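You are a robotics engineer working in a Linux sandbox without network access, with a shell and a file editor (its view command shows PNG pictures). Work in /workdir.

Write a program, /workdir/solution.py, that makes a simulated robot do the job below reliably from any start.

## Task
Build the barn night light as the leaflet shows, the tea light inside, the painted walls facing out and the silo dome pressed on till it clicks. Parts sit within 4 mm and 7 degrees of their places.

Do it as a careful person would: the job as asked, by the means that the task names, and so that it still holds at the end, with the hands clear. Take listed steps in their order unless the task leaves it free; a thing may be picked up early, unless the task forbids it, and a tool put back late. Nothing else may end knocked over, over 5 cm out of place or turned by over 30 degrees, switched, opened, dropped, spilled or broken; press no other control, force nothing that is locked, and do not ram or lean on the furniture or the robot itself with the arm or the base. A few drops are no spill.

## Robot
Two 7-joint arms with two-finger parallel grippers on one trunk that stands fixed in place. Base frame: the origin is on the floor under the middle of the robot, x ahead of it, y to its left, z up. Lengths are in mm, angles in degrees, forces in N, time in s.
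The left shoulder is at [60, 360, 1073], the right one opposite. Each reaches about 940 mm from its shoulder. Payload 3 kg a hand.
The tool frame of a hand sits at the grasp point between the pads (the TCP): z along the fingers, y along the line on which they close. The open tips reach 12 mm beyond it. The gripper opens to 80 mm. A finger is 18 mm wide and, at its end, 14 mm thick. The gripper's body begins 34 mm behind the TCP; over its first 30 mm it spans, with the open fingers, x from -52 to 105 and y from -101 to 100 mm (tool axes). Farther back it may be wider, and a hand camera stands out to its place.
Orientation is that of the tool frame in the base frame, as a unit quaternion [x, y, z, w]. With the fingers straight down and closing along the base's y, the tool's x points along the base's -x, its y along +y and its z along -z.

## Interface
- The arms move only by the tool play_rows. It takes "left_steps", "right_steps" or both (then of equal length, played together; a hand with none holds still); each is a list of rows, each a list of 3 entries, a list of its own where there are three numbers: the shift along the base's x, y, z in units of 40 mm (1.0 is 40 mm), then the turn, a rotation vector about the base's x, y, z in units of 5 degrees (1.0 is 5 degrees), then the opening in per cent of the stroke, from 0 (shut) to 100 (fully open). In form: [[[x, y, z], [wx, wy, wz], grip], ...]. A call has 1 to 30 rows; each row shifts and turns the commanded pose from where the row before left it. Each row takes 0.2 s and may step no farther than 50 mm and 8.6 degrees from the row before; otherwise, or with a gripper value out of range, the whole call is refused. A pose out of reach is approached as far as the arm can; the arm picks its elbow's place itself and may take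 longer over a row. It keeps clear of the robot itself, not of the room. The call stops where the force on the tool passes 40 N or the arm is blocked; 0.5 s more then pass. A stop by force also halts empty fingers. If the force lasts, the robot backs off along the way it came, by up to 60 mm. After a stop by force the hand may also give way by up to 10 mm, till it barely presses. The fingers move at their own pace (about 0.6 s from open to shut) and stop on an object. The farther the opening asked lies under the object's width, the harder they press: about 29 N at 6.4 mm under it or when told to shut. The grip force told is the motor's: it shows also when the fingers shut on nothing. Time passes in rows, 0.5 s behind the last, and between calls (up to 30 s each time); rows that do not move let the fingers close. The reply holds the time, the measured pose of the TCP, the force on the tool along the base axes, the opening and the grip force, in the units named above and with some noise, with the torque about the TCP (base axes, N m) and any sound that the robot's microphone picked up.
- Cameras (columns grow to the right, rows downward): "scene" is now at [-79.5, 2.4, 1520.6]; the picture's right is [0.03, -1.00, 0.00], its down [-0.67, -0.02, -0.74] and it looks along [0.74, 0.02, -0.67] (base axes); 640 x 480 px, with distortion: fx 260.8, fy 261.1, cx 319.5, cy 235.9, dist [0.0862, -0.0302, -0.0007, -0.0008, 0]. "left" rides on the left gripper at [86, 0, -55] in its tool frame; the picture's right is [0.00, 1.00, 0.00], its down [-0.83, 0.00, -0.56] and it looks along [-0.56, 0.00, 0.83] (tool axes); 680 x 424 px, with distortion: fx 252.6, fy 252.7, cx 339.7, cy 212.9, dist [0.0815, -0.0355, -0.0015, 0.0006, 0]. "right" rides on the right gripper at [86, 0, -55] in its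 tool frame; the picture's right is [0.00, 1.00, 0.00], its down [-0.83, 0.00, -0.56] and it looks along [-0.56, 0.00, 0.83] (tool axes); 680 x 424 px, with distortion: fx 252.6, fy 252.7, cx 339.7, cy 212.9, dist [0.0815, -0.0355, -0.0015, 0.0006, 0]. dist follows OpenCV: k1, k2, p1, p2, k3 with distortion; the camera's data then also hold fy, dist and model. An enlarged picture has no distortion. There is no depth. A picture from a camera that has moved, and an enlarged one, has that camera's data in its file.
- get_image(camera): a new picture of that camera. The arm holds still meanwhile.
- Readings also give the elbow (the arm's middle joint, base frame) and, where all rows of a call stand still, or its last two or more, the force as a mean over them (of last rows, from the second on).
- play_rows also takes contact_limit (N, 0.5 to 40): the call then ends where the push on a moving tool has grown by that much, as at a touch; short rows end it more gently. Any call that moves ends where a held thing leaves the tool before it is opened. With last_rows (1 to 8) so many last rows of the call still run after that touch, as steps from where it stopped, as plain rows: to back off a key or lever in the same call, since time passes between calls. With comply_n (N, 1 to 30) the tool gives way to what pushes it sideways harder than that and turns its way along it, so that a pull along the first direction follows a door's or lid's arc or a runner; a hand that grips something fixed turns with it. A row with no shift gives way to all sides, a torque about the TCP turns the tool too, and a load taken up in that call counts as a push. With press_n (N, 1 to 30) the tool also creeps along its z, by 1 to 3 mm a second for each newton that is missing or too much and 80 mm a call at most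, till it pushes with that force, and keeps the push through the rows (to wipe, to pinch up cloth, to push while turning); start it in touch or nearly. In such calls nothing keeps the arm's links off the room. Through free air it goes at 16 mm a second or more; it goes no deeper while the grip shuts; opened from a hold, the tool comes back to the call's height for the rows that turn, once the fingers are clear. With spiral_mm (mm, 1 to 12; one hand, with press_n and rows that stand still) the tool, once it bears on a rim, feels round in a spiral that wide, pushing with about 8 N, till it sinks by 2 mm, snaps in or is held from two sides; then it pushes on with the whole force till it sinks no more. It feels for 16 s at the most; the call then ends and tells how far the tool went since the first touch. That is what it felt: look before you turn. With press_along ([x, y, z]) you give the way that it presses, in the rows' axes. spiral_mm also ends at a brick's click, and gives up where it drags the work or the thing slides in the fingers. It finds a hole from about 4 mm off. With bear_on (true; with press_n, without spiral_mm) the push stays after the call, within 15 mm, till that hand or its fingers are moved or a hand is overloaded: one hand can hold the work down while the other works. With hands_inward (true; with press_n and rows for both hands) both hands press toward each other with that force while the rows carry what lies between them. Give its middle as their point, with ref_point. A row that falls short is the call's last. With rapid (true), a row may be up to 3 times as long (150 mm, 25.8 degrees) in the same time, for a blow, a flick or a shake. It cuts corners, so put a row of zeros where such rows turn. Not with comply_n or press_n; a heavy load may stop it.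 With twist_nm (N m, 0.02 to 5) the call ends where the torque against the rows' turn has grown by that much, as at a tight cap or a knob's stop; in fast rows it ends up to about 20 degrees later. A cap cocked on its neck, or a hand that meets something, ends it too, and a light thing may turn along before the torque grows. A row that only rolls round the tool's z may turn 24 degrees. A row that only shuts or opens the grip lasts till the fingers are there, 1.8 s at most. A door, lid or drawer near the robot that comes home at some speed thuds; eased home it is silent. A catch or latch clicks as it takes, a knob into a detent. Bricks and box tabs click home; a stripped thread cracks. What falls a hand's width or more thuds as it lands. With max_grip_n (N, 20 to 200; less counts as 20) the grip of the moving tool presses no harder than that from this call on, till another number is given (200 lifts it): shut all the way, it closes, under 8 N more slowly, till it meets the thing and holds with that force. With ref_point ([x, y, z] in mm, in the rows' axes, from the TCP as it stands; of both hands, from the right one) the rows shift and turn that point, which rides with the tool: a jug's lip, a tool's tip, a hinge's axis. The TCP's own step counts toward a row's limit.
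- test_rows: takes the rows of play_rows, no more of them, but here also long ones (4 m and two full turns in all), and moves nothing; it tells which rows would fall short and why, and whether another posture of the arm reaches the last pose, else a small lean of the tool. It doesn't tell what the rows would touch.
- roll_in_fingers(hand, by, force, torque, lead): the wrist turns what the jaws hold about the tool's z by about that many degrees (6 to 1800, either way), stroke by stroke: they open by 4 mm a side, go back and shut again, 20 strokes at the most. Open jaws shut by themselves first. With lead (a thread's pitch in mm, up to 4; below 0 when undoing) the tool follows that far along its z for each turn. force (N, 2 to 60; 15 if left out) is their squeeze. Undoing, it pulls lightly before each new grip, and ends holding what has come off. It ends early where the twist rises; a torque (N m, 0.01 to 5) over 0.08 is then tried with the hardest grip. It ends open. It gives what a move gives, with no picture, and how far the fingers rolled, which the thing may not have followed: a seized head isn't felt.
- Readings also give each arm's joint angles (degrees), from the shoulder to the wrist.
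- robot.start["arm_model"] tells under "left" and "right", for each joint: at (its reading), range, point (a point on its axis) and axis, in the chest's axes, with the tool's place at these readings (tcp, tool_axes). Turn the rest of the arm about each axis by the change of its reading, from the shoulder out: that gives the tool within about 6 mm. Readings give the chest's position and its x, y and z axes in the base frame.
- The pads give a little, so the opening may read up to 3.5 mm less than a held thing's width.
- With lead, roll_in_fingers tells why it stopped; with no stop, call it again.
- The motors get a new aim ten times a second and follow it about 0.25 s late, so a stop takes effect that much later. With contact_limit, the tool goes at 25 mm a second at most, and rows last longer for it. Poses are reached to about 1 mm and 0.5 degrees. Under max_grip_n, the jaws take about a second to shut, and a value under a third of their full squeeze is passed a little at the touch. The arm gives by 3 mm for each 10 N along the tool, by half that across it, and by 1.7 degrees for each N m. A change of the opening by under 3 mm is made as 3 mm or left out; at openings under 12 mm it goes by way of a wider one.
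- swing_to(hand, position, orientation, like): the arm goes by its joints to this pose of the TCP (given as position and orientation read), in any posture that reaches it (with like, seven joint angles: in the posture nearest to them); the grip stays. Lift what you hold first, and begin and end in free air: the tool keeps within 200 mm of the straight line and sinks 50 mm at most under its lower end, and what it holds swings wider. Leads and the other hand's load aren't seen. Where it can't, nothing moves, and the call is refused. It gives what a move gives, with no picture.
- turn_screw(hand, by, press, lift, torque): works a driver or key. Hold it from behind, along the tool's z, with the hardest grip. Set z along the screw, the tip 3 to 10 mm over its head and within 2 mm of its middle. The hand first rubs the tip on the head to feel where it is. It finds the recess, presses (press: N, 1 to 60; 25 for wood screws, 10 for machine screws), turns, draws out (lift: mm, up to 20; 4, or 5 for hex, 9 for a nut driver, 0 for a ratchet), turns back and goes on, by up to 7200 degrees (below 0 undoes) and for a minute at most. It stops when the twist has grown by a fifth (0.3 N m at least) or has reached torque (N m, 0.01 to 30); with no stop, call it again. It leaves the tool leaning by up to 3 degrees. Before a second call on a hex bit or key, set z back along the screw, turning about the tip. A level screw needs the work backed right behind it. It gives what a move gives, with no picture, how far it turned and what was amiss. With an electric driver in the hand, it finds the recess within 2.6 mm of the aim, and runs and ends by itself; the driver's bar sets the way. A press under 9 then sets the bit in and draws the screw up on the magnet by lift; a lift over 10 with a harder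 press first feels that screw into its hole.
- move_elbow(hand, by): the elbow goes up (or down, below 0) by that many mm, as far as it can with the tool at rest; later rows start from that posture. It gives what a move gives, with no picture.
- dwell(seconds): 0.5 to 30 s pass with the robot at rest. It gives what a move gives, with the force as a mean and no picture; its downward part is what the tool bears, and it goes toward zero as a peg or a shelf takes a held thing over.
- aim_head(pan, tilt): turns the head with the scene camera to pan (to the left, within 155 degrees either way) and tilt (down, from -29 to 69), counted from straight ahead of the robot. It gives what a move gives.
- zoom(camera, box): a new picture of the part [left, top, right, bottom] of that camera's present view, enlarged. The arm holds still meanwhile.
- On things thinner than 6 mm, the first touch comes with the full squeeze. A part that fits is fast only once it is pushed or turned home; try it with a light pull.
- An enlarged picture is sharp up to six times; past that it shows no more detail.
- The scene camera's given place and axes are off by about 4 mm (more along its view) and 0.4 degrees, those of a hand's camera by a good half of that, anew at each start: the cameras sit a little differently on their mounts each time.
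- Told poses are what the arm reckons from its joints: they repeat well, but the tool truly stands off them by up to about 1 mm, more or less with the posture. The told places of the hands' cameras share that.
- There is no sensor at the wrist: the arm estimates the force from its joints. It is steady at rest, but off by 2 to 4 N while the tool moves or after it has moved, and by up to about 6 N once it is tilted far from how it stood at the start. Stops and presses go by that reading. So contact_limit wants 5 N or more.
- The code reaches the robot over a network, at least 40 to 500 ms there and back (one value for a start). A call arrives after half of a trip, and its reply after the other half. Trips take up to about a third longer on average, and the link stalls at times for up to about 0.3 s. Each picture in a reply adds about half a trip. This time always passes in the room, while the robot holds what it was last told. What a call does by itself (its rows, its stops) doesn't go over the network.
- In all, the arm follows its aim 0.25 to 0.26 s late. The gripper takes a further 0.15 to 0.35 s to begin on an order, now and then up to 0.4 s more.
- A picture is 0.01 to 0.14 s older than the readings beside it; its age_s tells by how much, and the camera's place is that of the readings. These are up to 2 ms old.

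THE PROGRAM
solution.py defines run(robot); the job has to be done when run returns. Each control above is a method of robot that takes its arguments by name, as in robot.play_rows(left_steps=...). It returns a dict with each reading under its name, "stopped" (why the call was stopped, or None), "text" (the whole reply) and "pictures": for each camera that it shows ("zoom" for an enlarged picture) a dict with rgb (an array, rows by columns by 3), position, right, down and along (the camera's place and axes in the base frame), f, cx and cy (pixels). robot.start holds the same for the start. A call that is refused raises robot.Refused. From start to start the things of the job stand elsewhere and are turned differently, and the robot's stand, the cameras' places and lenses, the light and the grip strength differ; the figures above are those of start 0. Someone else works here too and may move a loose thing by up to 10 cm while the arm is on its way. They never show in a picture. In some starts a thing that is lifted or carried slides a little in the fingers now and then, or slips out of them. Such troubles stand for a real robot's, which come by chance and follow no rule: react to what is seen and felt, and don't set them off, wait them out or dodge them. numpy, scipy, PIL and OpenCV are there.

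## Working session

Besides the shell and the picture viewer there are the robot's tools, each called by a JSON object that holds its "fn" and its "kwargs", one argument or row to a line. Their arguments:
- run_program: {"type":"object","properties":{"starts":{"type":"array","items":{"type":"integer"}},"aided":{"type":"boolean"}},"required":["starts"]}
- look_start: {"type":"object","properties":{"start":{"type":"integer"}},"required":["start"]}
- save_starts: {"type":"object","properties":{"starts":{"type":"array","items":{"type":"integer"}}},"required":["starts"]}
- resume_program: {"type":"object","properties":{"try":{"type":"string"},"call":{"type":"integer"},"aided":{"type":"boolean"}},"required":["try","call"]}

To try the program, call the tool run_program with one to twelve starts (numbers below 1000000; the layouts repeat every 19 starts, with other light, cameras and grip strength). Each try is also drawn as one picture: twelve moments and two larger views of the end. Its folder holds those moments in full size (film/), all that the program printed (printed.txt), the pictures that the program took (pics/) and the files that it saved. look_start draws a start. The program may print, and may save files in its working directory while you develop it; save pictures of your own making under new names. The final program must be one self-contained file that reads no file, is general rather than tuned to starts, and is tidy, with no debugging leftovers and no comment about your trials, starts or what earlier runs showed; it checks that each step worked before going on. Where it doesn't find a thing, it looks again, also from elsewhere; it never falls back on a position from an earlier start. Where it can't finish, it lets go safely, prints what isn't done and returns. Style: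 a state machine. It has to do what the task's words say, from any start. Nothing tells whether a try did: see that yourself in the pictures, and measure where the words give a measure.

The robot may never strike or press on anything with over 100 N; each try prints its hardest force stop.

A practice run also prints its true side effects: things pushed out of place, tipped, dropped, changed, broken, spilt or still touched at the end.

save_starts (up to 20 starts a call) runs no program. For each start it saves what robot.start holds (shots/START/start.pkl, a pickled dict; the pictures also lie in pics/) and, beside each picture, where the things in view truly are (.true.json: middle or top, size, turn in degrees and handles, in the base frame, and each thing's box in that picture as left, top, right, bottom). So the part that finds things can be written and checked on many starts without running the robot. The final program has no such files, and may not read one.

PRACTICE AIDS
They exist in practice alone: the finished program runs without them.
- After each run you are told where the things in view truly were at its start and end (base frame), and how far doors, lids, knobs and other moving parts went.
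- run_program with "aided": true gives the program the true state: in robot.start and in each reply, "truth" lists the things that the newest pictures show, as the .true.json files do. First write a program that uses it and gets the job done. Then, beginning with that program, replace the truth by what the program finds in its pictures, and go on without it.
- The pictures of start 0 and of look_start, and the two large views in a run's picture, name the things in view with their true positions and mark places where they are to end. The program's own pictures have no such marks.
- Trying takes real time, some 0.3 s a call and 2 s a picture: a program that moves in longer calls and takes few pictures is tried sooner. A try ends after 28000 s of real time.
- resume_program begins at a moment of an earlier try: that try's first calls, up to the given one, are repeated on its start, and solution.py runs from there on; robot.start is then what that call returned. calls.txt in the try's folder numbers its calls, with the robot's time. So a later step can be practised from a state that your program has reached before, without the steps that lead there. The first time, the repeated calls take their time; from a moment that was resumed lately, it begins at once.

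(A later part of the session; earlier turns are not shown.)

```bash
cd /workdir; sed -n 1,330p src/4_bench.py
```

```text
# ------------------------------------------------------ the bench and its plan

TABLE_HEIGHT = 740.0
UPRIGHT_REACH = 786.0       # from the shoulder, with the fingers straight down and some to spare
LOOK_HEIGHT = 60.0          # of the hand over a grasp when it looks
MEETING = (700, 0, 1085)    # where the hands pass a part
PICTURE = np.array([680, 424])


def flat(pose):
    return np.array([*pose[:2, 3], yaw_of(pose)])


def spots(places, points):
    """Where points (k, 2) of a thing lie when it stands at places (..., x y yaw)."""
    turned = np.exp(1j * np.radians(places[..., None, 2])) * (np.array(points) @ (1, 1j))
    return places[..., None, :2] + np.stack([turned.real, turned.imag], -1)


def footprint(size):
    return oblong(0, 0, *size[:2])


def outside(places, size, points):
    """How far the nearest of the points (..., k, 2) lies outside a slab at these places."""
    local = ((points - places[..., None, :2]) @ (1, 1j)) * np.exp(-1j * np.radians(places[..., None, 2]))
    over = np.stack([abs(local.real), abs(local.imag)], -1) - size[:2]
    return (norm(np.maximum(over, 0)) + np.minimum(over.max(-1), 0)).min(-1)


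def between(boards, racks):
    return np.minimum(outside(boards, BOARD_SIZE, spots(racks, footprint(RACK_SIZE))),
                      outside(racks, RACK_SIZE, spots(boards, footprint(BOARD_SIZE))))


def cheapest(plans, count=None):
    return sorted((plan for plan in plans if plan and plan.cost < np.inf), key=lambda plan: plan.cost)[:count]


def girth(thing):
    return norm(thing.corners()[:, :2] - thing.middle()[:2]).max()


def levelled(thing):
    """The thing's pose without the slight errors in tilt and height that a fit leaves in what rests flat."""
    upright = max(np.vstack([thing.pose[:3, :3].T, -thing.pose[:3, :3].T]), key=lambda axis: axis[2])
    tilt = np.degrees(np.cross(upright, UP)) * (angle(upright, UP) < 2.5)
    pose = shift(*thing.middle()) @ turn(*tilt) @ shift(*-thing.middle()) @ thing.pose
    lowest = apply(pose, thing.shape.corners)[:, 2].min()
    rise = min((TABLE_HEIGHT + level - lowest for level in (0, RACK_SIZE[2], BOARD_SIZE[2])), key=abs)
    return raised(pose, rise * (abs(rise) < 2))


@dataclass
class Plan:
    """A grasp that suits both ends of a move."""
    arm: Arm
    grasp: Grasp
    cost: float
    first: int = 0          # how far a round part counts as turned where it is taken,
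    last: int = 0           # and how far it is turned in its place
    then: "Plan" = None     # how the other hand takes the part over

    @property
    def hold(self):
        return turn(z=self.first) @ self.grasp.pose


@dataclass
class Haul:
    """A slide of the board or the rack over the table, by something that stands in it."""
    base: Thing
    handles: list
    way: np.ndarray         # x, y and yaw along it

    @property
    def size(self):
        return BOARD_SIZE if self.base.shape is BOARD else RACK_SIZE

    @property
    def goal(self):
        return shift(*self.way[-1, :2], self.base.pose[2, 3]) @ turn(z=self.way[-1, 2])


class Bench:
    """What is known of the table and its things, and the ways to look at and reach them."""

    def __init__(self, robot):
        self.robot = robot
        self.arms = self.left, self.right = Arm(robot, "left"), Arm(robot, "right")
        self.board, self.rack = Thing("board", BOARD), Thing("rack", RACK)
        self.steps = leaflet(self.board, self.rack)
        self.things = [self.board, self.rack] + [step.part for step in self.steps]
        self.colour = np.zeros(3)
        self.scene_error = np.eye(4)
        self.front_edge = self.overview = self.rack_home = None
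        self.calibrated = False
        self.ignored = []           # things thought away while planning

    def known(self):
        return [thing for thing in self.things if thing.known and thing not in self.ignored]

    def loose(self):
        return [thing for thing in self.known()[2:] if thing.carrier is None]

    def missing(self):
        return sorted((thing for thing in self.things if thing.local is None), key=lambda t: -t.shape.radius)

    def top(self):
        return max([thing.corners()[:, 2].max() for thing in self.known()] + [TABLE_HEIGHT + 120])

    # Getting about.

    def travel(self, arm, goal, opening=None):
        """Up, across above everything, and down to the goal."""
        carried = [t for t in arm.hand + self.known() if t.rides_on(arm.palm)]
        points = apply(inv(arm.pose), np.vstack([t.corners() for t in carried]))
        hang = max(-(points @ pose[2, :3]).min() for pose in [arm.pose] + arm.line(arm.pose, goal))
        track = np.linspace(arm.pose[:2, 3], goal[:2, 3], 20)
        tops = [t.corners()[:, 2].max() for t in self.known()
                if t not in carried and norm(track - t.middle()[:2]).min() < 150 + girth(t)]
        level = max(max(tops + [TABLE_HEIGHT + 75]) + 28 + hang, min(arm.pose[2, 3], goal[2, 3]))
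        up, over = (raised(pose, max(level - pose[2, 3], 0)) for pose in (arm.pose, goal))
        if up[2, 3] > arm.pose[2, 3] + 3:
            arm.move((up, FAST))
        arm.raise_elbow()
        arm.move((over, FAST), opening=opening)
        if over[2, 3] > goal[2, 3] + 1:
            arm.move((goal, 2 * STEADY))

    def rest(self, but=None):
        """Takes the arms out of the way and out of the scene camera's view."""
        for arm in self.arms:
            if arm is not but and norm(arm.pose[:3, 3] - arm.rest[:3, 3]) > 20:
                if self.board.known:
                    self.travel(arm, arm.rest)
                arm.swing_to_rest()

    # Looking.

    def view(self, picture, camera):
        hands = [piece for arm in self.arms for piece in make_hand(arm.pose, arm.opening)]
        return View(picture, camera, self.things + hands, TABLE_HEIGHT, self.colour)

    def look(self, arm, points=None):
        """A picture from the hand, enlarged on the points if there are any."""
        low, high = np.zeros(2), PICTURE
        if points is not None:
            local = apply(inv(arm.pose @ arm.mount), points)
            pixels = PICTURE / 2 + 260 * local[:, :2] / np.maximum(local[:, 2:], 1)
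            size = PICTURE * np.clip(((np.ptp(pixels, axis=0) + 50) / PICTURE).max(), 0.3, 1)
            low = np.clip((pixels.min(0) + pixels.max(0) - size) / 2, 0, PICTURE - size)
            high = low + size
        picture = self.robot.zoom(camera=arm.side, box=[int(v) for v in (*low, *high)])["pictures"]["zoom"]
        arm.palm.pose = camera_of(picture) @ inv(arm.told_mount)
        return self.view(picture, arm.pose @ arm.mount)

    @staticmethod
    def aimed(arm, target, bearing, height):
        """The pose with this bearing and height from which the camera looks at the target, or near it."""
        camera = shift(z=height) @ bearing @ arm.mount
        seen = camera[:3, 3] + camera[:3, 2] * (target[2] - camera[2, 3]) / camera[2, 2]
        pose = shift(*(target - seen)[:2], height) @ bearing
        while arm.posture(pose)[0] < 30:
            pose[:2, 3] += 5 * unit(arm.shoulder[:2] - pose[:2, 3])
        return pose

    def viewpoints(self, arm, thing):
        """Poses of the hand for looking at the thing, those that show most of it first."""
        def merit(pose):
            blank = {"rgb": np.zeros((*PICTURE[::-1], 3)), "f": 500, "cx": PICTURE[0] / 2, "cy": PICTURE[1] / 2}
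            view = View(blank, pose @ arm.mount, self.things, TABLE_HEIGHT, self.colour)
            contrast = np.minimum(norm(view.edges([thing])[2]) - 30, 40).clip(0).sum()
            return contrast / (150 + abs(arm.posture(pose)[2] - arm.posture(arm.pose)[2]))

        poses = [self.aimed(arm, thing.middle(), turn(z=side) @ DOWN, self.top() + 45) for side in range(-150, 180, 30)]
        return sorted((pose for pose in poses if arm.strain(pose) < 1), key=merit, reverse=True)

    def survey(self):
        """Finds the table and all that stands on it with the scene camera."""
        self.rest()
        self.robot.aim_head(pan=2, tilt=42)
        picture = self.robot.zoom(camera="scene", box=[160, 120, 480, 360])["pictures"]["zoom"]
        view = self.overview = self.view(picture, self.scene_error @ camera_of(picture))
        if self.front_edge is None:
            self.find_table(view)
        for thing in self.known():
            if not (thing.carrier or thing.astray or self.settle(view, thing, 6, 0)):
                thing.lose()
        for thing in self.missing():
            if not thing.astray:
                self.search(view, thing)

    def sweep(self, thing):
        """Looks for the thing with the hands' cameras, from where it last was outward. True if it is found."""
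        last = apply(thing.last_pose, thing.shape.middle)[:2]
        for site in [last] + sorted(grid((620, 800), range(-500, 600, 200)), key=lambda site: norm(site - last)):
            if self.locate(thing, site) and (norm(thing.middle()[:2] - site) < 50
                                             or self.locate(thing, thing.middle()[:2])):
                return True
        return False

    def locate(self, thing, site):
        """Looks at the site from three sides for the thing, however it lies."""
        arm, site, views = self.left if site[1] > -60 else self.right, np.append(site, TABLE_HEIGHT + 15), []
        self.rest(but=arm)
        for side in (50, -60, -140):
            pose = self.aimed(arm, site, turn(z=side * arm.sign) @ turn(y=12) @ DOWN, 990)
            if arm.strain(pose) < 1:
                self.travel(arm, pose, 80)
                views.append(self.look(arm, site + max(85, thing.shape.radius) * grid((-1, 1), (-1, 1), [0])))
        if not views:
            return thing.known
        thing.lose()
        if thing.shape in (BOARD, RACK):
            views[0].balance()
            self.search(views[0], thing)
            return thing.known
        for other in self.known():
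            if other.carrier is self.rack:      # a knock may have left it leaning in its slot
                refine(views, other, (0, 0.3, 0, 5, 0, 0), 8, 0.6)
            elif other.shape in (BOARD, RACK):
                refine(views, other, (2, 2, 0, 0, 0, 0.5), 3, 0.6)
        thing.astray = True
        step = next(step for step in self.steps if step.part is thing)
        likely = [thing.last_pose] + [place.pose for place in step.haunts]
        found = (best_fit(views, thing, likely + tumbles(views, thing, site, self.on_table)[:26])
                 and best_fit(views, thing, likely[:1] + lookalikes(thing)))
        thing.local = levelled(thing) if found else None
        for place in step.haunts * found:
            if step.sits_in(place):
                thing.hand_to(place.carrier)
                thing.astray = False
        return found

    def find_table(self, view):
        xs, ys = np.arange(400, 1000, 2.0), np.arange(-400, 400, 10.0)
        pixels = view.project(np.stack(np.meshgrid(xs, ys, TABLE_HEIGHT), -1)[:, :, 0])
        colours = view.sample(view.rgb, pixels)
        top = colours[:, xs > 580].reshape(-1, 3).astype(float)
        self.colour[:] = np.median(top, 0)
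        for _ in range(5):
            self.colour[:] = top[np.argsort(norm(top - self.colour))[:len(top) // 2]].mean(0)
        bare = (norm(unit(colours) - unit(self.colour)) < 0.06) & (norm(colours) > 0.75 * norm(self.colour))
        begins = xs[(gaussian_filter1d(bare * 1.0, 2, axis=1) > 0.5).argmax(1)]
        self.front_edge = least_squares(lambda line: np.polyval(line, ys) - begins,
                                        [0, np.median(begins)], loss="cauchy", f_scale=3).x

    def on_table(self, points):
        """How far behind the table's front edge the points (..., 2) lie."""
        return points[..., 0] - np.polyval(self.front_edge, points[..., 1])

    @staticmethod
    def settle(view, thing, reach, rise=1.0):
        """Fits a thing that rests near where it is thought to be."""
        before = thing.pose
        slab = thing.shape in (BOARD, RACK)
        spread = (reach, reach, rise * slab, 0, 0, 0 if thing.shape in ROUND else 60 * reach / thing.shape.radius)
        if not thing.astray:
            thing.pose = raised(before, TABLE_HEIGHT - thing.corners()[:, 2].min())
        match = fit([view], thing, spread, reach, shift(*thing.middle()))
        if thing.shape is CUPOLA and norm(view.eye - thing.middle()) < 300:     # only its louvres tell its front
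            first = thing.pose
            thing.pose = first @ turn(z=90 if yaw_of(first) < -90 else -90)
            other = fit([view], thing, spread, 2, shift(*thing.middle()))
            if (other.share - 0.5) * other.count > (match.share - 0.5) * match.count + 5:
                match = other
            else:
                thing.pose = first
        found = match.good(0.42 if slab or thing.astray else 0.55)
        if not found:
            thing.pose = before
        return found

    def search(self, view, thing):
        """Looks for a thing all over a picture."""
        yaws = {BOARD: range(-150, -29, 6), RACK: range(-138, -41, 6), ROOF: range(-180, 0, 10),
                CUPOLA: range(-120, -30, 30)}.get(thing.shape, [-90])
        stances = [shift(z=TABLE_HEIGHT - thing.shape.corners[:, 2].min()) @ turn(z=yaw) for yaw in yaws]
        thing.carrier = thing.local = best = None
        best_share = 0.62
        for thing.local in view.guesses(thing.shape, stances, 6):
            match = fit([view], thing, (10, 10, 0, 0, 0, 15 * (len(yaws) > 1)), 12)
            if match.share > best_share and match.count > 50 and all(
                    gap(thing, other) > -3 for other in self.known() if not other.rides_on(thing)):
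                best, best_share = thing.pose, match.share
        thing.local = best

    def calibrate_hand(self, arm):
        """Finds how the hand's camera sits on its mount, from views of the board from all sides."""
        self.rest(but=arm)
        views = []
        for side in (-110, -55, 0, 55) if arm is self.left else (110, 55, 0, -55):
            target = apply(self.board.pose, (-50 * arm.sign, -30, 0))
            self.travel(arm, self.aimed(arm, target, turn(z=side) @ turn(y=18) @ DOWN, target[2] + 180), 80)
            view = self.look(arm)
            if any(refine([view], self.board, (doubt, doubt, 4, 0.7, 0.7, 3), 2 * doubt, 0.6) for doubt in (8, 18)):
                views.append((arm.pose, inv(view.camera) @ self.board.pose))
        if len(views) < 3:
            raise Trouble(f"the {arm.side} camera does not find the board")

        def mount_and_board(x):
            return arm.told_mount @ motion(x[:6]), shift(*x[6:9]) @ turn(z=x[9])

        def errors(x):
            mount, board = mount_and_board(x)
            seen = [six_of(inv(board) @ tool @ mount @ shown) / (0.4, 0.4, 0.4, 0.1, 0.1, 0.06)
                    for tool, shown in views]
            level = (x[8] - TABLE_HEIGHT - BOARD_SIZE[2]) / 0.5
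            return np.r_[np.ravel(seen), x[:6] / (2.5, 2.5, 2.5, 0.3, 0.3, 0.3), level]

        start = np.r_[np.zeros(6), self.board.pose[:3, 3], yaw_of(self.board.pose)]
        arm.mount, self.board.pose = mount_and_board(least_squares(errors, start, loss="soft_l1", f_scale=2).x)

    def calibrate_scene(self):
        """Shifts the scene camera so that it sees the board where the hands have found it."""
        measured = self.board.pose
        if not any(refine([self.overview], self.board, (reach, reach, 10, 0, 0, 2), reach, 0.6) for reach in (14, 36)):
            raise Trouble("the board has moved")
        self.scene_error = measured @ inv(self.board.pose)
        self.board.pose, self.front_edge, self.calibrated = measured, None, True

    # Choosing grasps.

    def crowding(self, tool, opening, part):
        """How tight it is for the hand on its way down to this pose: 0 if free, inf if it would touch."""
        cost = 0.0
        for height in (0, 20, 50):
            hand = make_hand(backed(tool, height), opening)
            lowest = [piece.corners()[:, 2].min() - TABLE_HEIGHT for piece in hand]
```

```bash
cd /workdir; sed -n 331,620p src/4_bench.py
```

```text
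            rooms = np.array([gap(piece, thing, 9) for piece in hand for thing in self.known()
                              if thing is not part or piece is hand[0]] + [lowest[0] - 3])
            if rooms.min() < 1 or min(lowest) < 1.5:
                return np.inf
            cost = max(cost, 4 * (np.maximum(1 - rooms / 9, 0) ** 2).sum())
        return cost

    def plan(self, mover, part, choices, start, goal, turns=(0,), arms=None):
        """The best grasp of `part` that takes `mover` from start to goal, either of them with any of the turns."""
        rest, hold = mover.local, inv(mover.pose) @ part.pose

        def in_reach(arm, grasp, pose):
            tools = [pose @ turn(z=by) @ hold @ grasp.pose for by in turns]
            return sorted((cost, by) for cost, by in zip(map(arm.effort, tools), turns) if cost < np.inf)

        def clearest(grasp, pose, ranked, bound):
            best = None
            for cost, by in ranked:
                if cost < bound - 0.3:
                    mover.pose = pose @ turn(z=by)
                    cost += self.crowding(part.pose @ grasp.pose, grasp.opening, part)
                    if cost < bound:
                        bound, best = cost, by
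            return bound, best

        options = [(arm, grasp, in_reach(arm, grasp, start), in_reach(arm, grasp, goal))
                   for arm in arms or self.arms for grasp in choices]
        options = sorted((o for o in options if o[2] and o[3]), key=lambda o: o[1].cost + o[2][0][0] + o[3][0][0])
        best, bound = None, 1e3
        for arm, grasp, starts, ends in options:
            start_cost, first = clearest(grasp, start, starts, bound - grasp.cost - ends[0][0])
            end_cost, last = clearest(grasp, goal, ends, bound - grasp.cost - start_cost)
            if first is not None and last is not None:
                bound = grasp.cost + start_cost + end_cost
                best = Plan(arm, grasp, bound, first, last)
        mover.local = rest
        return best

    def route(self, step):
        """The plan for a step, if there is one."""
        part = step.part
        plan = self.plan(part, part, step.choices, part.pose, step.release, step.turns)
        return plan or (self.relay(step, self.pickups(part)) if part.astray else None)

    # Turning a fallen part upright, by passing it from hand to hand.

    @staticmethod
    def slips_on(part, grasp, *ways):
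        """Whether the hand can come along its fingers, and from these ways, and shut with only its pads touching."""
        alone = Thing(part.name, part.shape, None, np.eye(4))
        hands = [make_hand(grasp.pose, grasp.width + 3)] + [
            make_hand(shift(*back * way) @ grasp.pose, grasp.opening - 2)
            for back in (12, 30) for way in (-grasp.pose[:3, 2], *ways)]
        return grasp.cost < np.inf and grasp.width < 75 and all(
            gap(piece, alone, 4) > (3 if piece.shape is PALM else 0.3) for hand in hands for piece in hand)

    def pickups(self, part):
        """The plans that take up the part as it lies."""
        for pose in PINCHES[part.shape]:
            tool = part.pose @ pose
            lean = norm(lean_of(tool))
            if lean < 62 and min(arm.effort(tool) for arm in self.arms) < np.inf:
                grasp = self.clear_pinch(part, pose)
                for arm in self.arms:
                    yield Plan(arm, grasp, grasp.cost + lean / 30 + arm.effort(part.pose @ grasp.pose))

    def clear_pinch(self, part, pose):
        """The best pinch close to this pose that has the fingertips clear of what the part lies on and by."""
        tool, best = part.pose @ pose, Grasp(pose, 0, np.inf)
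        fingers = make_hand(tool, pinch(part.shape, pose).width + 4)[1:]
        floors = [min(finger.corners()[:, 2].min() - TABLE_HEIGHT for finger in fingers)]
        floors.append(min(floors + [gap(finger, slab) for finger in fingers for slab in (self.board, self.rack)]))
        way = (inv(part.pose) @ backed(tool, 1) - pose)[:3, 3]
        for aside in (0, -5, 5):
            for rise in np.unique(np.maximum(1.6 - np.c_[floors], (0, 4, 7.5))):
                grasp = pinch(part.shape, shift(*rise * way + aside * np.cross(way, pose[:3, 1])) @ pose)
                if grasp.cost < best.cost and self.slips_on(part, grasp, way):
                    grasp.cost += max(self.crowding(part.pose @ grasp.pose, opening, part)
                                      for opening in (grasp.width, grasp.opening))
                    best = min(best, grasp, key=lambda grasp: grasp.cost)
            if best.cost < np.inf:
                break
        return best

    def meeting(self, giver, taker):
        """How awkward a handover is, and the part's pose for it, with the hands pointing down and inward."""
        both = giver, taker
        left, right = [plan.hold[:3, 2] for plan in both][::giver.arm.sign]
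        if giver.arm is taker.arm or angle(left, right) < 85:
            return np.inf, None
        frame = shift(*(giver.hold + taker.hold)[:3, 3] / 2)
        across, up = unit(right - left), unit(1e-4 * giver.hold[:3, 0] - left - right)
        frame[:3, :3] = np.column_stack([np.cross(across, up), across, up])
        poses = [shift(*MEETING) @ turn(y=pitch) @ inv(frame) for pitch in (0, -25)]
        strains = [sum(plan.arm.strain(pose @ plan.hold) for plan in both) for pose in poses]
        cost = min(strains) + 3 + angle(left, right) / 90
        for backs in (0, 0), (0, 30), (30, 0):
            if cost < np.inf:
                hands = [make_hand(plan.hold @ shift(z=-back), plan.grasp.opening) for plan, back in zip(both, backs)]
                room = min(gap(a, b) for a, b in itertools.product(*hands))
                cost += (15 - room) ** 2 / 80 if room > 4 else np.inf
        return cost, poses[np.argmin(strains)]

    def handovers(self, givers, takers):
        """Those of the givers that can pass the part on, each with the best of the takers to follow it."""
        takers = cheapest(takers)
        for giver in givers:
            best, bound = None, np.inf
            for taker in takers:
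                cost = taker.cost + self.meeting(giver, taker)[0] if taker.cost + 5 < bound else np.inf
                if cost < bound:
                    best, bound = taker, cost
            if best:
                yield Plan(giver.arm, giver.grasp, giver.cost + bound, then=best)

    def relay(self, step, starts):
        """The best plan that leads from one of the starts, over as few handovers as will do, to the step's place."""
        part, starts = step.part, cheapest(starts)
        if not starts:
            return None
        holds = [pinch(part.shape, pose) for pose in PINCHES[part.shape][::2]]
        holds = [replace(grasp, cost=1 + 2 * grasp.cost) for grasp in holds
                 if grasp.cost < 2 and self.slips_on(part, grasp)]
        steep = [grasp for grasp in holds if norm(lean_of(grasp.pose)) < 62 and abs(grasp.pose[2, 1]) < 0.1
                 and norm(apply(grasp.pose, PAD_MIDDLE * UP)[:2]) < 1 and len(step.turns) == 1]
        takers = [replace(plan, first=by) for arm in self.arms for choices in (step.choices, steep)
                  for plan in cheapest((self.plan(part, part, [grasp], step.release, step.release, step.turns, [arm])
                                        for grasp in choices), 8) for by in step.turns[::2]]
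        for _ in range(3):
            plans = cheapest(itertools.islice(self.handovers(starts, takers), 10))
            if plans:
                break
            middles = [Plan(arm, grasp, grasp.cost) for grasp in holds for arm in self.arms]
            takers += list(self.handovers(middles, takers))
        return plans[0] if plans else None

    # Bringing the board and the rack into reach.

    def overreach(self, arm, points):
        return norm(points - arm.shoulder[:2]).max(-1) - UPRIGHT_REACH

    def haul_for(self, part):
        """The haul that has to come before this part, if any."""
        if self.rack_home is None:
            self.rack_home = flat(self.rack.pose) + (-8, 24, 0)     # a little room for the board
        if part.shape is TEA_LIGHT:
            return None
        return self.rack_haul() or (self.board_haul() if part.shape is GABLE else None)

    def best_haul(self, base, handles, ways, costs):
        """The cheapest of the ways (n, k, 3) on which the board and the rack stay apart."""
        board, rack = (ways, flat(self.rack.pose)) if base is self.board else (flat(self.board.pose), ways)
        room = between(board, rack)
        costs = costs + 40 * np.maximum(np.minimum(room[:, 0] - 1, 14) - room.min(1), 0)
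        costs += 10 * np.maximum(14 - room[:, -1], 0) + 0.1 * norm((ways[:, -1] - ways[:, 0]) * (1, 1, 4))
        way = ways[costs.argmin()]
        return Haul(base, handles, way) if norm((way[-1] - way[0]) * (1, 1, 3)) > 7 else None

    def handles(self):
        """The plates in the rack's slots, the best to haul it by first."""
        parts = [thing for thing in self.things if thing.carrier is self.rack and thing.local[2, 3] < TAB - 1]
        return sorted(parts, key=lambda part: (part.shape is not SUNFLOWER, abs(part.local[0, 3])))

    def rack_haul(self):
        """The rack comes forward while its plates are out of reach, and then goes back."""
        parts = self.handles()
        if not parts:
            return None
        here, slots = flat(self.rack.pose), [part.local[:2, 3] for part in parts]
        ends = self.rack_home + grid(np.arange(-200, 1, 4), np.arange(0, 41, 4), [0])
        too_far = self.overreach(self.left, spots(ends, slots))
        if self.overreach(self.left, spots(self.rack_home, slots)) < 0:
            ends, too_far = self.rack_home[None], np.zeros(1)
            if norm((here - self.rack_home) * (1, 1, 1.5)) < 14:
                return None
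        elif self.overreach(self.left, spots(here, slots)) < 4:
            return None
        costs = 10 * np.maximum(too_far + 6, 0)
        return self.best_haul(self.rack, parts, np.linspace(here, ends, 9, axis=1), costs)

    def board_haul(self):
        """The board comes by its dowel till the front gable can go in, and by that gable the rest of the way."""
        gable = self.steps[1].part
        steered = gable.carrier is self.board
        far_points = [(-35, 66), (-150, 58), (142, 58), (170, -14)] if steered else [(-35, -22)]

        def misfits(places):
            too_far = self.overreach(self.left, spots(places, far_points))
            overhang = 5 - self.on_table(spots(places, [(-134, -66), (94, -66)])).min(-1)
            if not steered:
                return np.stack([too_far, overhang], -1)
            return np.stack([too_far, overhang, 8 - between(places, self.rack_home),
                             self.overreach(self.right, spots(places, [DOWEL[:2]]))], -1)

        here = flat(self.board.pose)
        if misfits(here).max() < 4:
            return None
        if steered:
            ends = grid(np.arange(560, 760, 4), np.arange(-100, 240, 5), np.arange(-126, -70, 2))
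            ends = ends[np.argsort(misfits(ends).max(1))[:4000]]
            ways = np.linspace(here, ends, 9, axis=1)
        else:
            ways = self.trailing(here, grid(np.arange(-160, 61, 4), np.arange(-80, 121, 4)))
        corners = self.on_table(spots(ways[:, -1], footprint(BOARD_SIZE))).min(1)
        misfit = misfits(ways[:, -1])
        costs = (10 * np.maximum(misfit, 0) + np.maximum(misfit + 12, 0) ** 2 / 8).sum(1)
        return self.best_haul(self.board, [gable if steered else self.board], ways,
                              costs + 0.5 * np.maximum(10 - corners, 0))

    @staticmethod
    def trailing(here, pulls):
        """The ways of the board when its dowel is pulled by so much; it swings as it follows."""
        friction_radius, stages = 125, 8
        ways = [np.tile(here, (len(pulls), 1))]
        for _ in range(stages):
            dowel = spots(ways[-1], [DOWEL[:2]])[:, 0]
            lever, pull = dowel - ways[-1][:, :2], pulls / stages
            swing = (lever[:, 0] * pull[:, 1] - lever[:, 1] * pull[:, 0]) / (friction_radius ** 2 + norm(lever) ** 2)
            at_dowel = np.c_[dowel + pull, ways[-1][:, 2] + np.degrees(swing)]
            ways.append(np.c_[spots(at_dowel, [-DOWEL[:2]])[:, 0], at_dowel[:, 2]])
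        return np.stack(ways, 1)

    # Making room.

    def hindrances(self, step):
        """The fewest loose or racked neighbours without which the step could be done, nearest first."""
        near = sorted((t for t in self.known()[2:] if t.carrier in (None, self.rack) and t is not step.part
                       and gap(t, step.part, 130) < 130), key=lambda t: gap(t, step.part, 130))
        self.ignored, hindering = near, []
        if near and self.route(step):
            while near:
                thing = near.pop()
                self.ignored = near + hindering
                if not self.route(step):
                    hindering.insert(0, thing)
        self.ignored = []
        return hindering

    def freeing_haul(self, part):
        """The rack comes nearer with a fallen part that lies on it, and goes away from one that lies beside it."""
        here, corners = flat(self.rack.pose), part.corners()[:, :2]
        if not self.handles() or outside(here, RACK_SIZE, corners) > 60:
            return None
        on_top = outside(here, RACK_SIZE, part.middle()[None, :2]) < -3
        ends = here + grid(np.arange(-40, 1, 10), np.arange(0, 61, 10), [0])
        costs = ends[:, 0] if on_top else -outside(ends, RACK_SIZE, corners)
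        overhang = -self.on_table(spots(ends, footprint(RACK_SIZE))).min(1)
        return self.best_haul(self.rack, self.handles(), np.linspace(here, ends, 9, axis=1),
                              costs + 3 * np.maximum(overhang - 30, 0))

    def in_the_way(self, haul):
        """The loose things that a haul would push or hem in."""
        def hindered(thing):
            room = outside(haul.way, haul.size, thing.corners()[:, :2])
            return room.min() < min(room[0] - 3, 25) or (thing.shape is CUPOLA and room[-1] < min(room[0], 60))
        return [thing for thing in self.loose() if hindered(thing)]

    def asides(self, thing, wanted, haul):
        """Steps that would take the thing out of the way of the wanted one, best first."""
        if thing.carrier is not self.rack:
            places = self.free_places(thing, haul)
            return [Step(thing, None, place, ()) for place in places[:1] + places[5::len(places) // 8 + 1]]
        stands = [Thing(thing.name, thing.shape, self.rack, shift(x, y, TAB))
                  for x, y in grid((-90, -30, 30, 90), (-68, 0, 70))]
        others = [other for other in self.known() if other not in (thing, self.rack)]
        return [Step(thing, self.rack, stand.local, ()) for stand in sorted(stands, key=lambda s: -gap(s, wanted, 300))
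                if min(gap(stand, other, 24) for other in others) >= 24]

    def free_places(self, thing, haul):
        """Poses on bare table, to the right of the work, in which the thing could wait; nearest first."""
        places = np.stack(np.meshgrid(*SEARCHED, TABLE_HEIGHT), -1)[:, :, 0]
        pixels = self.overview.project(places)
        bare = (self.overview.sample(self.overview.likeness(self.colour), pixels) > 0.4) & self.overview.shows(pixels)
        bare = cv2.medianBlur(bare.astype(np.uint8), 3)
        points = places[::3, ::3, :2].reshape(-1, 2)
        room = 4 * cv2.distanceTransform(bare, cv2.DIST_L2, 3)[::3, ::3].ravel() + 25
        room = np.minimum(room, self.on_table(points) + 20)
        for other in self.loose():
            room = np.minimum(room, norm(points - other.middle()[:2]) - girth(other))
        slabs = [(flat(self.board.pose)[None], BOARD_SIZE), (flat(self.rack.pose)[None], RACK_SIZE)]
        for way, size in slabs + ([(haul.way, haul.size)] if haul else []):
            room = np.minimum(room, outside(way[:, None], size, points[:, None]).min(0) - 25)
        room -= girth(thing)
        cost = (norm(points - thing.middle()[:2]) + 3 * np.maximum(points[:, 1] + 240, 0)
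                + 6 * np.maximum(60 - room, 0))
        free = np.flatnonzero((room > 38) & (self.overreach(self.right, points[:, None]) < -20))
        height = TABLE_HEIGHT - thing.shape.corners[:, 2].min()
        return [shift(*points[k], height) @ turn(z=-90) for k in free[np.argsort(cost[free])]]
```

```bash
cd /workdir; cat src/5_job.py
```

```text
# -------------------------------------------------------------------- the job

TOUCH = 9.0             # N; what counts as meeting something
CLICK_FORCE = 31.0
STAND_OFF = 150.0       # of a hand from the part that the other holds out
PATIENCE = 6            # how often anything is tried for the sake of one part


class Job:
    """The state machine. Each state is a method that returns the next state.

    survey (> seek) (> calibrate) > choose, and from there
        drag > choose                                   to bring the board or the rack into reach,
        make_room > pick > ... > release > survey       to put a loose part somewhere else,
        pick > carry > insert > release > check (> press > check) > choose      to put a part on.
    A Trouble in any state leads to recover, and one too many to finish. A part that has fallen
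    is found by seek, and turned upright by hand_over between pick and carry.
    """

    def __init__(self, robot):
        self.robot, self.bench = robot, Bench(robot)
        self.todo = list(self.bench.steps)
        self.step = self.haul = self.plan = None
        self.way_back = None        # the step that returns the held part to where it was taken
        self.touched = None         # the part that the fingers are at work on
        self.surveyed = False       # since the hands were last at work
        self.troubles = self.detours = self.tries = 0

    def run(self):
        state = self.survey
        while state:
            try:
                state = state()
            except (Trouble, self.robot.Refused) as trouble:
                print(f"Trouble: {trouble}")
                self.troubles += 1
                if state == self.finish:
                    break
                state = self.recover if self.troubles < PATIENCE else self.finish
        print("Not done: " + ", ".join(step.part.name for step in self.todo) if self.todo else "All parts are on.")

    @property
    def arm(self):
        return self.plan.arm

    # The states.

    def survey(self):
        """Looks over the table with the scene camera."""
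        if self.todo[0].part.astray:    # it may have leaned on what has since been moved
            self.todo[0].part.lose()
        self.bench.survey()
        self.surveyed = True
        return self.seek if self.bench.missing() else self.choose

    def seek(self):
        """Looks with the hands' cameras for what has fallen or does not show to the scene camera."""
        for thing in self.bench.missing():
            if not self.bench.sweep(thing):
                self.troubles += 2
                raise Trouble(f"cannot find the {thing.name}")
        step = self.todo[0]
        if step is self.step and step.part.carrier is step.base and self.tries < 3:
            self.touched = step.part
            return self.check
        return self.choose

    def calibrate(self):
        """Brings the three cameras into agreement."""
        for arm in self.bench.arms:
            self.bench.calibrate_hand(arm)
        self.bench.calibrate_scene()
        return self.survey

    def choose(self):
        """Decides what comes next: a part, or what has to be moved for its sake."""
        bench = self.bench
        if not self.todo:
            return self.finish
        if not bench.calibrated:
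            return self.calibrate
        self.step, self.tries, self.touched = self.todo[0], 0, None
        part = self.step.part
        self.haul = None if part.astray or self.detours >= 2 * PATIENCE else bench.haul_for(part)
        if not self.surveyed and (self.haul or part.carrier is None):
            return self.survey
        if self.haul:
            return self.make_room if bench.in_the_way(self.haul) else self.drag
        self.plan = bench.route(self.step)
        return self.pick if self.plan else self.make_room

    def make_room(self):
        """Finds another place for a thing that hinders the haul or the grasp."""
        bench, wanted = self.bench, self.haul.base if self.haul else self.step.part
        self.detours += 1
        if self.detours < 2 * PATIENCE:
            for thing in bench.in_the_way(self.haul) if self.haul else bench.hindrances(self.step):
                for step in bench.asides(thing, wanted, self.haul):
                    self.step, self.plan = step, bench.route(step)
                    if self.plan:
                        return self.pick
            self.haul = bench.freeing_haul(wanted) if wanted.astray else None
            if self.haul:
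                return self.drag
        raise Trouble(f"there is no way to move the {wanted.name}")

    def drag(self):
        """Slides the board or the rack over the table."""
        bench, haul, base = self.bench, self.haul, self.haul.base
        self.detours += 1
        for handle in haul.handles:
            goal = haul.goal
            if handle is base:      # the dowel turns in the fingers
                goal = shift(*(apply(goal, DOWEL) - apply(base.pose, DOWEL))) @ base.pose
            self.plan = bench.plan(base, handle, GRASPS[handle.shape], base.pose, goal)
            if self.plan:
                break
        else:
            raise Trouble(f"cannot reach the {base.name}")
        self.grasp(handle)
        end = goal @ inv(base.pose) @ self.arm.pose
        end[2, 3] = self.arm.pose[2, 3]
        give = 4 * unit(end[:3, 3] - self.arm.pose[:3, 3])
        self.arm.move((shift(*give) @ end, 6), (end, SLOW))
        base.pose = haul.goal
        self.let_go()
        return self.choose if bench.settle(bench.look(self.arm), base, 25) else self.survey

    def pick(self):
        """Takes the part and lifts it clear."""
        part = self.step.part
        part.pose = part.pose @ turn(z=self.plan.first)
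        self.grasp(part)
        self.way_back = Step(part, part.carrier, part.local, (TAB,) if part.carrier else ())
        self.take_up(part)
        self.arm.move((backed(self.arm.pose, 14), 2 * SLOW))
        return self.hand_over if self.plan.then else self.carry

    def hand_over(self):
        """Holds the part out; the other hand measures it from three sides and takes it."""
        bench, part, giver, taker = self.bench, self.step.part, self.plan, self.plan.then
        self.expect_hold()
        bench.travel(giver.arm, bench.meeting(giver, taker)[1] @ giver.hold)
        meant = part.pose @ taker.hold
        self.inspect(taker.arm, meant @ shift(z=-STAND_OFF))
        off = six_of(inv(meant) @ part.pose @ taker.hold)
        if norm(off[:3]) > 4 or norm(off[3:]) > 5:
            self.tries += 1
            held = Plan(giver.arm, replace(giver.grasp, pose=inv(part.local)), 0)
            self.plan = bench.relay(self.step, [held]) or held
            if not self.plan.then or self.tries > PATIENCE:
                raise Trouble(f"the {part.name} has slid too far")
            bench.rest(but=giver.arm)
            return self.hand_over
        part.pose = part.pose @ turn(z=taker.first)
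        tool = part.pose @ taker.grasp.pose
        taker.arm.move((tool @ shift(z=-55), STEADY), opening=taker.grasp.opening)
        if not taker.arm.move((tool, SLOW), touch=TOUCH):
            taker.arm.set_grip(0)
        self.plan, leaver = (taker, giver) if taker.arm.holds(taker.grasp.width) else (giver, taker)
        self.take_up(part)
        leaver.arm.set_grip(leaver.grasp.opening)
        leaver.arm.move((leaver.arm.pose @ shift(z=-STAND_OFF), STEADY))
        bench.rest(but=self.arm)
        if leaver is taker:
            raise Trouble(f"the {taker.arm.side} hand missed the {part.name}")
        self.tries = 0
        return self.hand_over if self.plan.then else self.carry

    def carry(self):
        """Brings the part over its place."""
        self.expect_hold()
        self.bench.travel(self.arm, self.tool_at(max(self.step.entries, default=0) + 32))
        return self.insert

    def insert(self):
        """Lines the part up by sight and lowers it till it is in; each new try is a little to the side."""
        step, arm = self.step, self.arm
        entry = max(step.entries, default=0)
        self.line_up()
        if not arm.move((self.tool_at(entry + 12), 2 * SLOW), (self.tool_at(entry + 5), SLOW), touch=TOUCH):
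            self.line_up()
            legs = []
            for height in step.entries:
                legs += [(self.tool_at(height + 1.5), SLOW), (self.tool_at(max(height - 2.5, step.short)), CREEP)]
            bottom = (step.short or -1.5) - max(self.sag() - 1, 0)
            if min(step.entries, default=9) > step.short + 4:
                legs += [(self.tool_at(step.short + 1.5), SLOW if step.short else SLOW / 2)]
            arm.move(*legs, (self.tool_at(bottom), CREEP), touch=TOUCH)
        self.expect_hold()
        if step.part.pose[2, 3] - step.release[2, 3] < 1.8 + 1.5 * step.clicks:
            return self.release
        self.tries += 1
        arm.move((raised(arm.pose, self.tool_at(entry + 15)[2, 3] - arm.pose[2, 3]), 2 * SLOW))
        if self.tries > PATIENCE:
            raise Trouble(f"the {step.part.name} does not go in")
        return self.insert

    def release(self):
        """Lets go of the part, after pushing it home if it is one that clicks."""
        step = self.step
        if step.clicks:
            self.arm.push(CLICK_FORCE)
        step.part.carrier, step.part.local, step.part.astray = step.base, step.seat, False
        self.way_back, self.tries = None, 0
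        self.let_go()
        return self.check if step is self.todo[0] else self.survey

    def check(self):
        """Looks whether the part sits in its place."""
        bench, step, part = self.bench, self.step, self.step.part
        for viewpoint in bench.viewpoints(self.arm, part)[:4]:
            bench.travel(self.arm, viewpoint)
            view = bench.look(self.arm, np.vstack([part.corners() + d for d in box(50, 50, (0,), 0)[0]]))
            self.find_base(view)
            if fit([view], part, (0.4, 0.4, 3, 2, 2, 0 if part.shape in ROUND else 1), 6).good(0.45):
                break
            part.local = step.seat
        else:
            raise Trouble(f"the {part.name} does not show in its place")
        off = six_of(inv(step.seat) @ part.local)
        unclicked = step.clicks and not self.arm.clicked and (off[2] > 1 or not self.tries)
        if off[2] > 1.9 + 0.6 * self.tries or norm(off[3:]) > 4 + self.tries or unclicked:
            return self.press
        print(f"The {part.name} is on.")
        self.todo.pop(0)
        self.troubles = self.detours = 0
        return self.choose

    def press(self):
        """Presses the part home with the shut fingers."""
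        step, part, arm = self.step, self.step.part, self.arm
        self.tries += 1
        choices = grasps(-12, (part.shape.corners[:, 2].max() + 12 - PAD_MIDDLE,), (0, 90, 180, -90), (0, 15))
        plan = self.bench.plan(part, part, choices, part.pose, step.goal, arms=[arm])
        if self.tries > 2 or not plan:
            if step.clicks:     # a pull on it could lift the board
                return self.finish
            raise Trouble(f"the {part.name} does not go home")
        home = step.goal @ plan.grasp.pose
        proud = part.pose[2, 3] - step.goal[2, 3]
        self.bench.travel(arm, raised(home, proud + 20), 0)
        arm.move((raised(home, proud + 4), SLOW), (raised(home, -4), CREEP), touch=TOUCH)
        if step.clicks:
            arm.push(CLICK_FORCE)
        arm.move((raised(arm.pose, LOOK_HEIGHT), STEADY))
        part.local = step.seat
        return self.check

    def recover(self):
        """Takes back a part that is still held; otherwise frees the hand for a fresh look."""
        if self.holding() and not self.step.part.astray:
            self.step, self.plan.last, self.tries = self.way_back, 0, 0
            return self.carry
        self.free_hand()
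        return self.survey

    def finish(self):
        """Sets down what is still held and takes the hands away."""
        self.free_hand()
        self.bench.rest()

    # What the states share.

    def tool_at(self, height):
        """The tool's pose that has the held part so far over its seat."""
        release = self.step.release @ turn(z=self.plan.last)
        probe = 0.6 * max(self.tries - 1, 0) ** 0.5 * np.exp(2.4j * self.tries)
        return shift(probe.real, probe.imag, height - self.step.short) @ release @ inv(self.step.part.local)

    def grasp(self, part):
        """Goes over the part, looks, goes down and shuts the fingers on it."""
        bench, arm, grasp, base = self.bench, self.arm, self.plan.grasp, part.root()
        small = base in bench.loose()
        self.surveyed, self.touched = False, part if part.astray else None
        bench.rest(but=arm)
        bench.travel(arm, backed(part.pose @ grasp.pose, LOOK_HEIGHT), grasp.opening)
        if not bench.settle(bench.look(arm, part.corners() if small else None), base, 8):
            raise Trouble(f"the {base.name} is not where it was")
        tool = part.pose @ grasp.pose
        if abs(wrap(twist_of(tool) - twist_of(arm.pose))) > 20:
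            raise Trouble(f"the {base.name} faces another way")
        overlap = part.corners()[:, 2].max() - tool[2, 3] + 13
        arm.move((backed(tool, overlap + 8), STEADY))
        if small:
            seen = part.pose
            if not bench.settle(bench.look(arm), part, 4) or norm(apply(part.pose - seen, part.shape.middle)) > 2:
                raise Trouble(f"the {part.name} has moved")
            part.pose = seen
        self.touched = None if part is bench.board else part
        if arm.move((backed(tool, 4), SLOW), touch=TOUCH) or arm.move((tool, SLOW / 2), touch=TOUCH):
            if norm((arm.pose - tool)[:3, 3]) > 2:
                raise Trouble(f"the fingers met something at the {part.name}")
            arm.move((backed(arm.pose, 1.5), SLOW))
        arm.set_grip(0)
        if not arm.holds(grasp.width):
            raise Trouble(f"the fingers missed the {part.name}")

    def inspect(self, arm, viewpoint):
        """Measures the part in the other hand, in which it may have slid or turned."""
        part, views = self.step.part, []
        extent = part.middle() + (part.shape.radius + 20) * np.vstack([np.eye(3), -np.eye(3)])
        for roll in (-70, 70, 0):
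            if arm.strain(viewpoint @ turn(z=roll)) < np.inf or not roll:
                arm.move((viewpoint @ turn(z=roll), FAST), opening=80)
                views.append(self.bench.look(arm, extent))
        slid = [raised(self.arm.pose @ turn(y=by) @ part.local, -sag)
                for by in (0, -20, 20, -45, 45) for sag in (0, 8, 16)]
        if not (refine(views, part, (3, 3, 3, 1, 1, 1), 6, 0.68) or best_fit(views, part, slid)):
            raise Trouble(f"the {part.name} does not show in the hand")

    def take_up(self, part):
        """Notes that the hand has the part, centred by its pads."""
        part.hand_to(self.arm.palm)
        off = six_of(part.local @ self.plan.grasp.pose) * (1, 0, 1, 0, 1, 0)
        part.local, self.arm.clicked = motion(off) @ inv(self.plan.grasp.pose), False

    def holding(self):
        return self.way_back is not None and self.arm.holds(self.plan.grasp.width)

    def expect_hold(self):
        if not self.holding():
            raise Trouble(f"the {self.step.part.name} has slipped out")

    def let_go(self):
        self.arm.set_grip(min(self.plan.grasp.width + 10, 80))
        self.arm.move((backed(self.arm.pose, LOOK_HEIGHT), STEADY))

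    def free_hand(self):
        """Sets down what is held where it was taken, lets go, and no longer trusts that part's pose."""
        if self.holding():
            self.bench.rest(but=self.arm)
            self.bench.travel(self.arm, shift(*self.way_back.goal[:2, 3], self.bench.top() + 110) @ DOWN)
        if self.holding():
            self.arm.move((raised(self.arm.pose, TABLE_HEIGHT + 14 - self.arm.pose[2, 3]), SLOW), touch=TOUCH)
        if self.touched:
            self.touched.lose()
            self.touched.astray = True
        self.touched = self.way_back = None
        if self.plan and self.arm.grip == 0:
            self.let_go()

    def find_base(self, view):
        """Fits what the part goes on. True if it shows."""
        base = self.step.base
        found = self.bench.settle(view, base.root(), 4)
        if base.carrier:
            found = refine([view], base, (1, 1, 0.5, 0.5, 0.5, 1), 3)
        return found

    def sag(self):
        """How far the held part has slid down in the fingers."""
        return (self.arm.pose @ inv(self.plan.grasp.pose))[2, 3] - self.step.part.pose[2, 3]

    def line_up(self):
        """Measures the place and the held part, which may have slid, in one picture."""
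        arm, part = self.arm, self.step.part
        self.expect_hold()
        view = self.bench.look(arm)
        if self.step.base and not self.find_base(view):
            raise Trouble(f"the {self.step.base.name} is not where it was")
        upright = shift(*arm.pose[:3, 3]) @ turn(z=twist_of(arm.pose))
        held = best = part.pose
        best_score = 0.4
        for slide in [0] + [sag - self.sag() for sag in range(0, 25, 3) if abs(sag - self.sag()) > 1]:
            part.pose = raised(held, -slide)
            match = fit([view], part, (0.4, 0.5, 1.2 if slide else 0.4, 0.2, 0.4, 0.2), 2.2 if slide else 3, upright)
            score = (match.share + match.least) / 2 + (0 if slide else 0.1 / (1 + self.tries))
            if score > best_score:
                best, best_score = part.pose, score
        part.pose = best


def run(robot):
    Job(robot).run()
```

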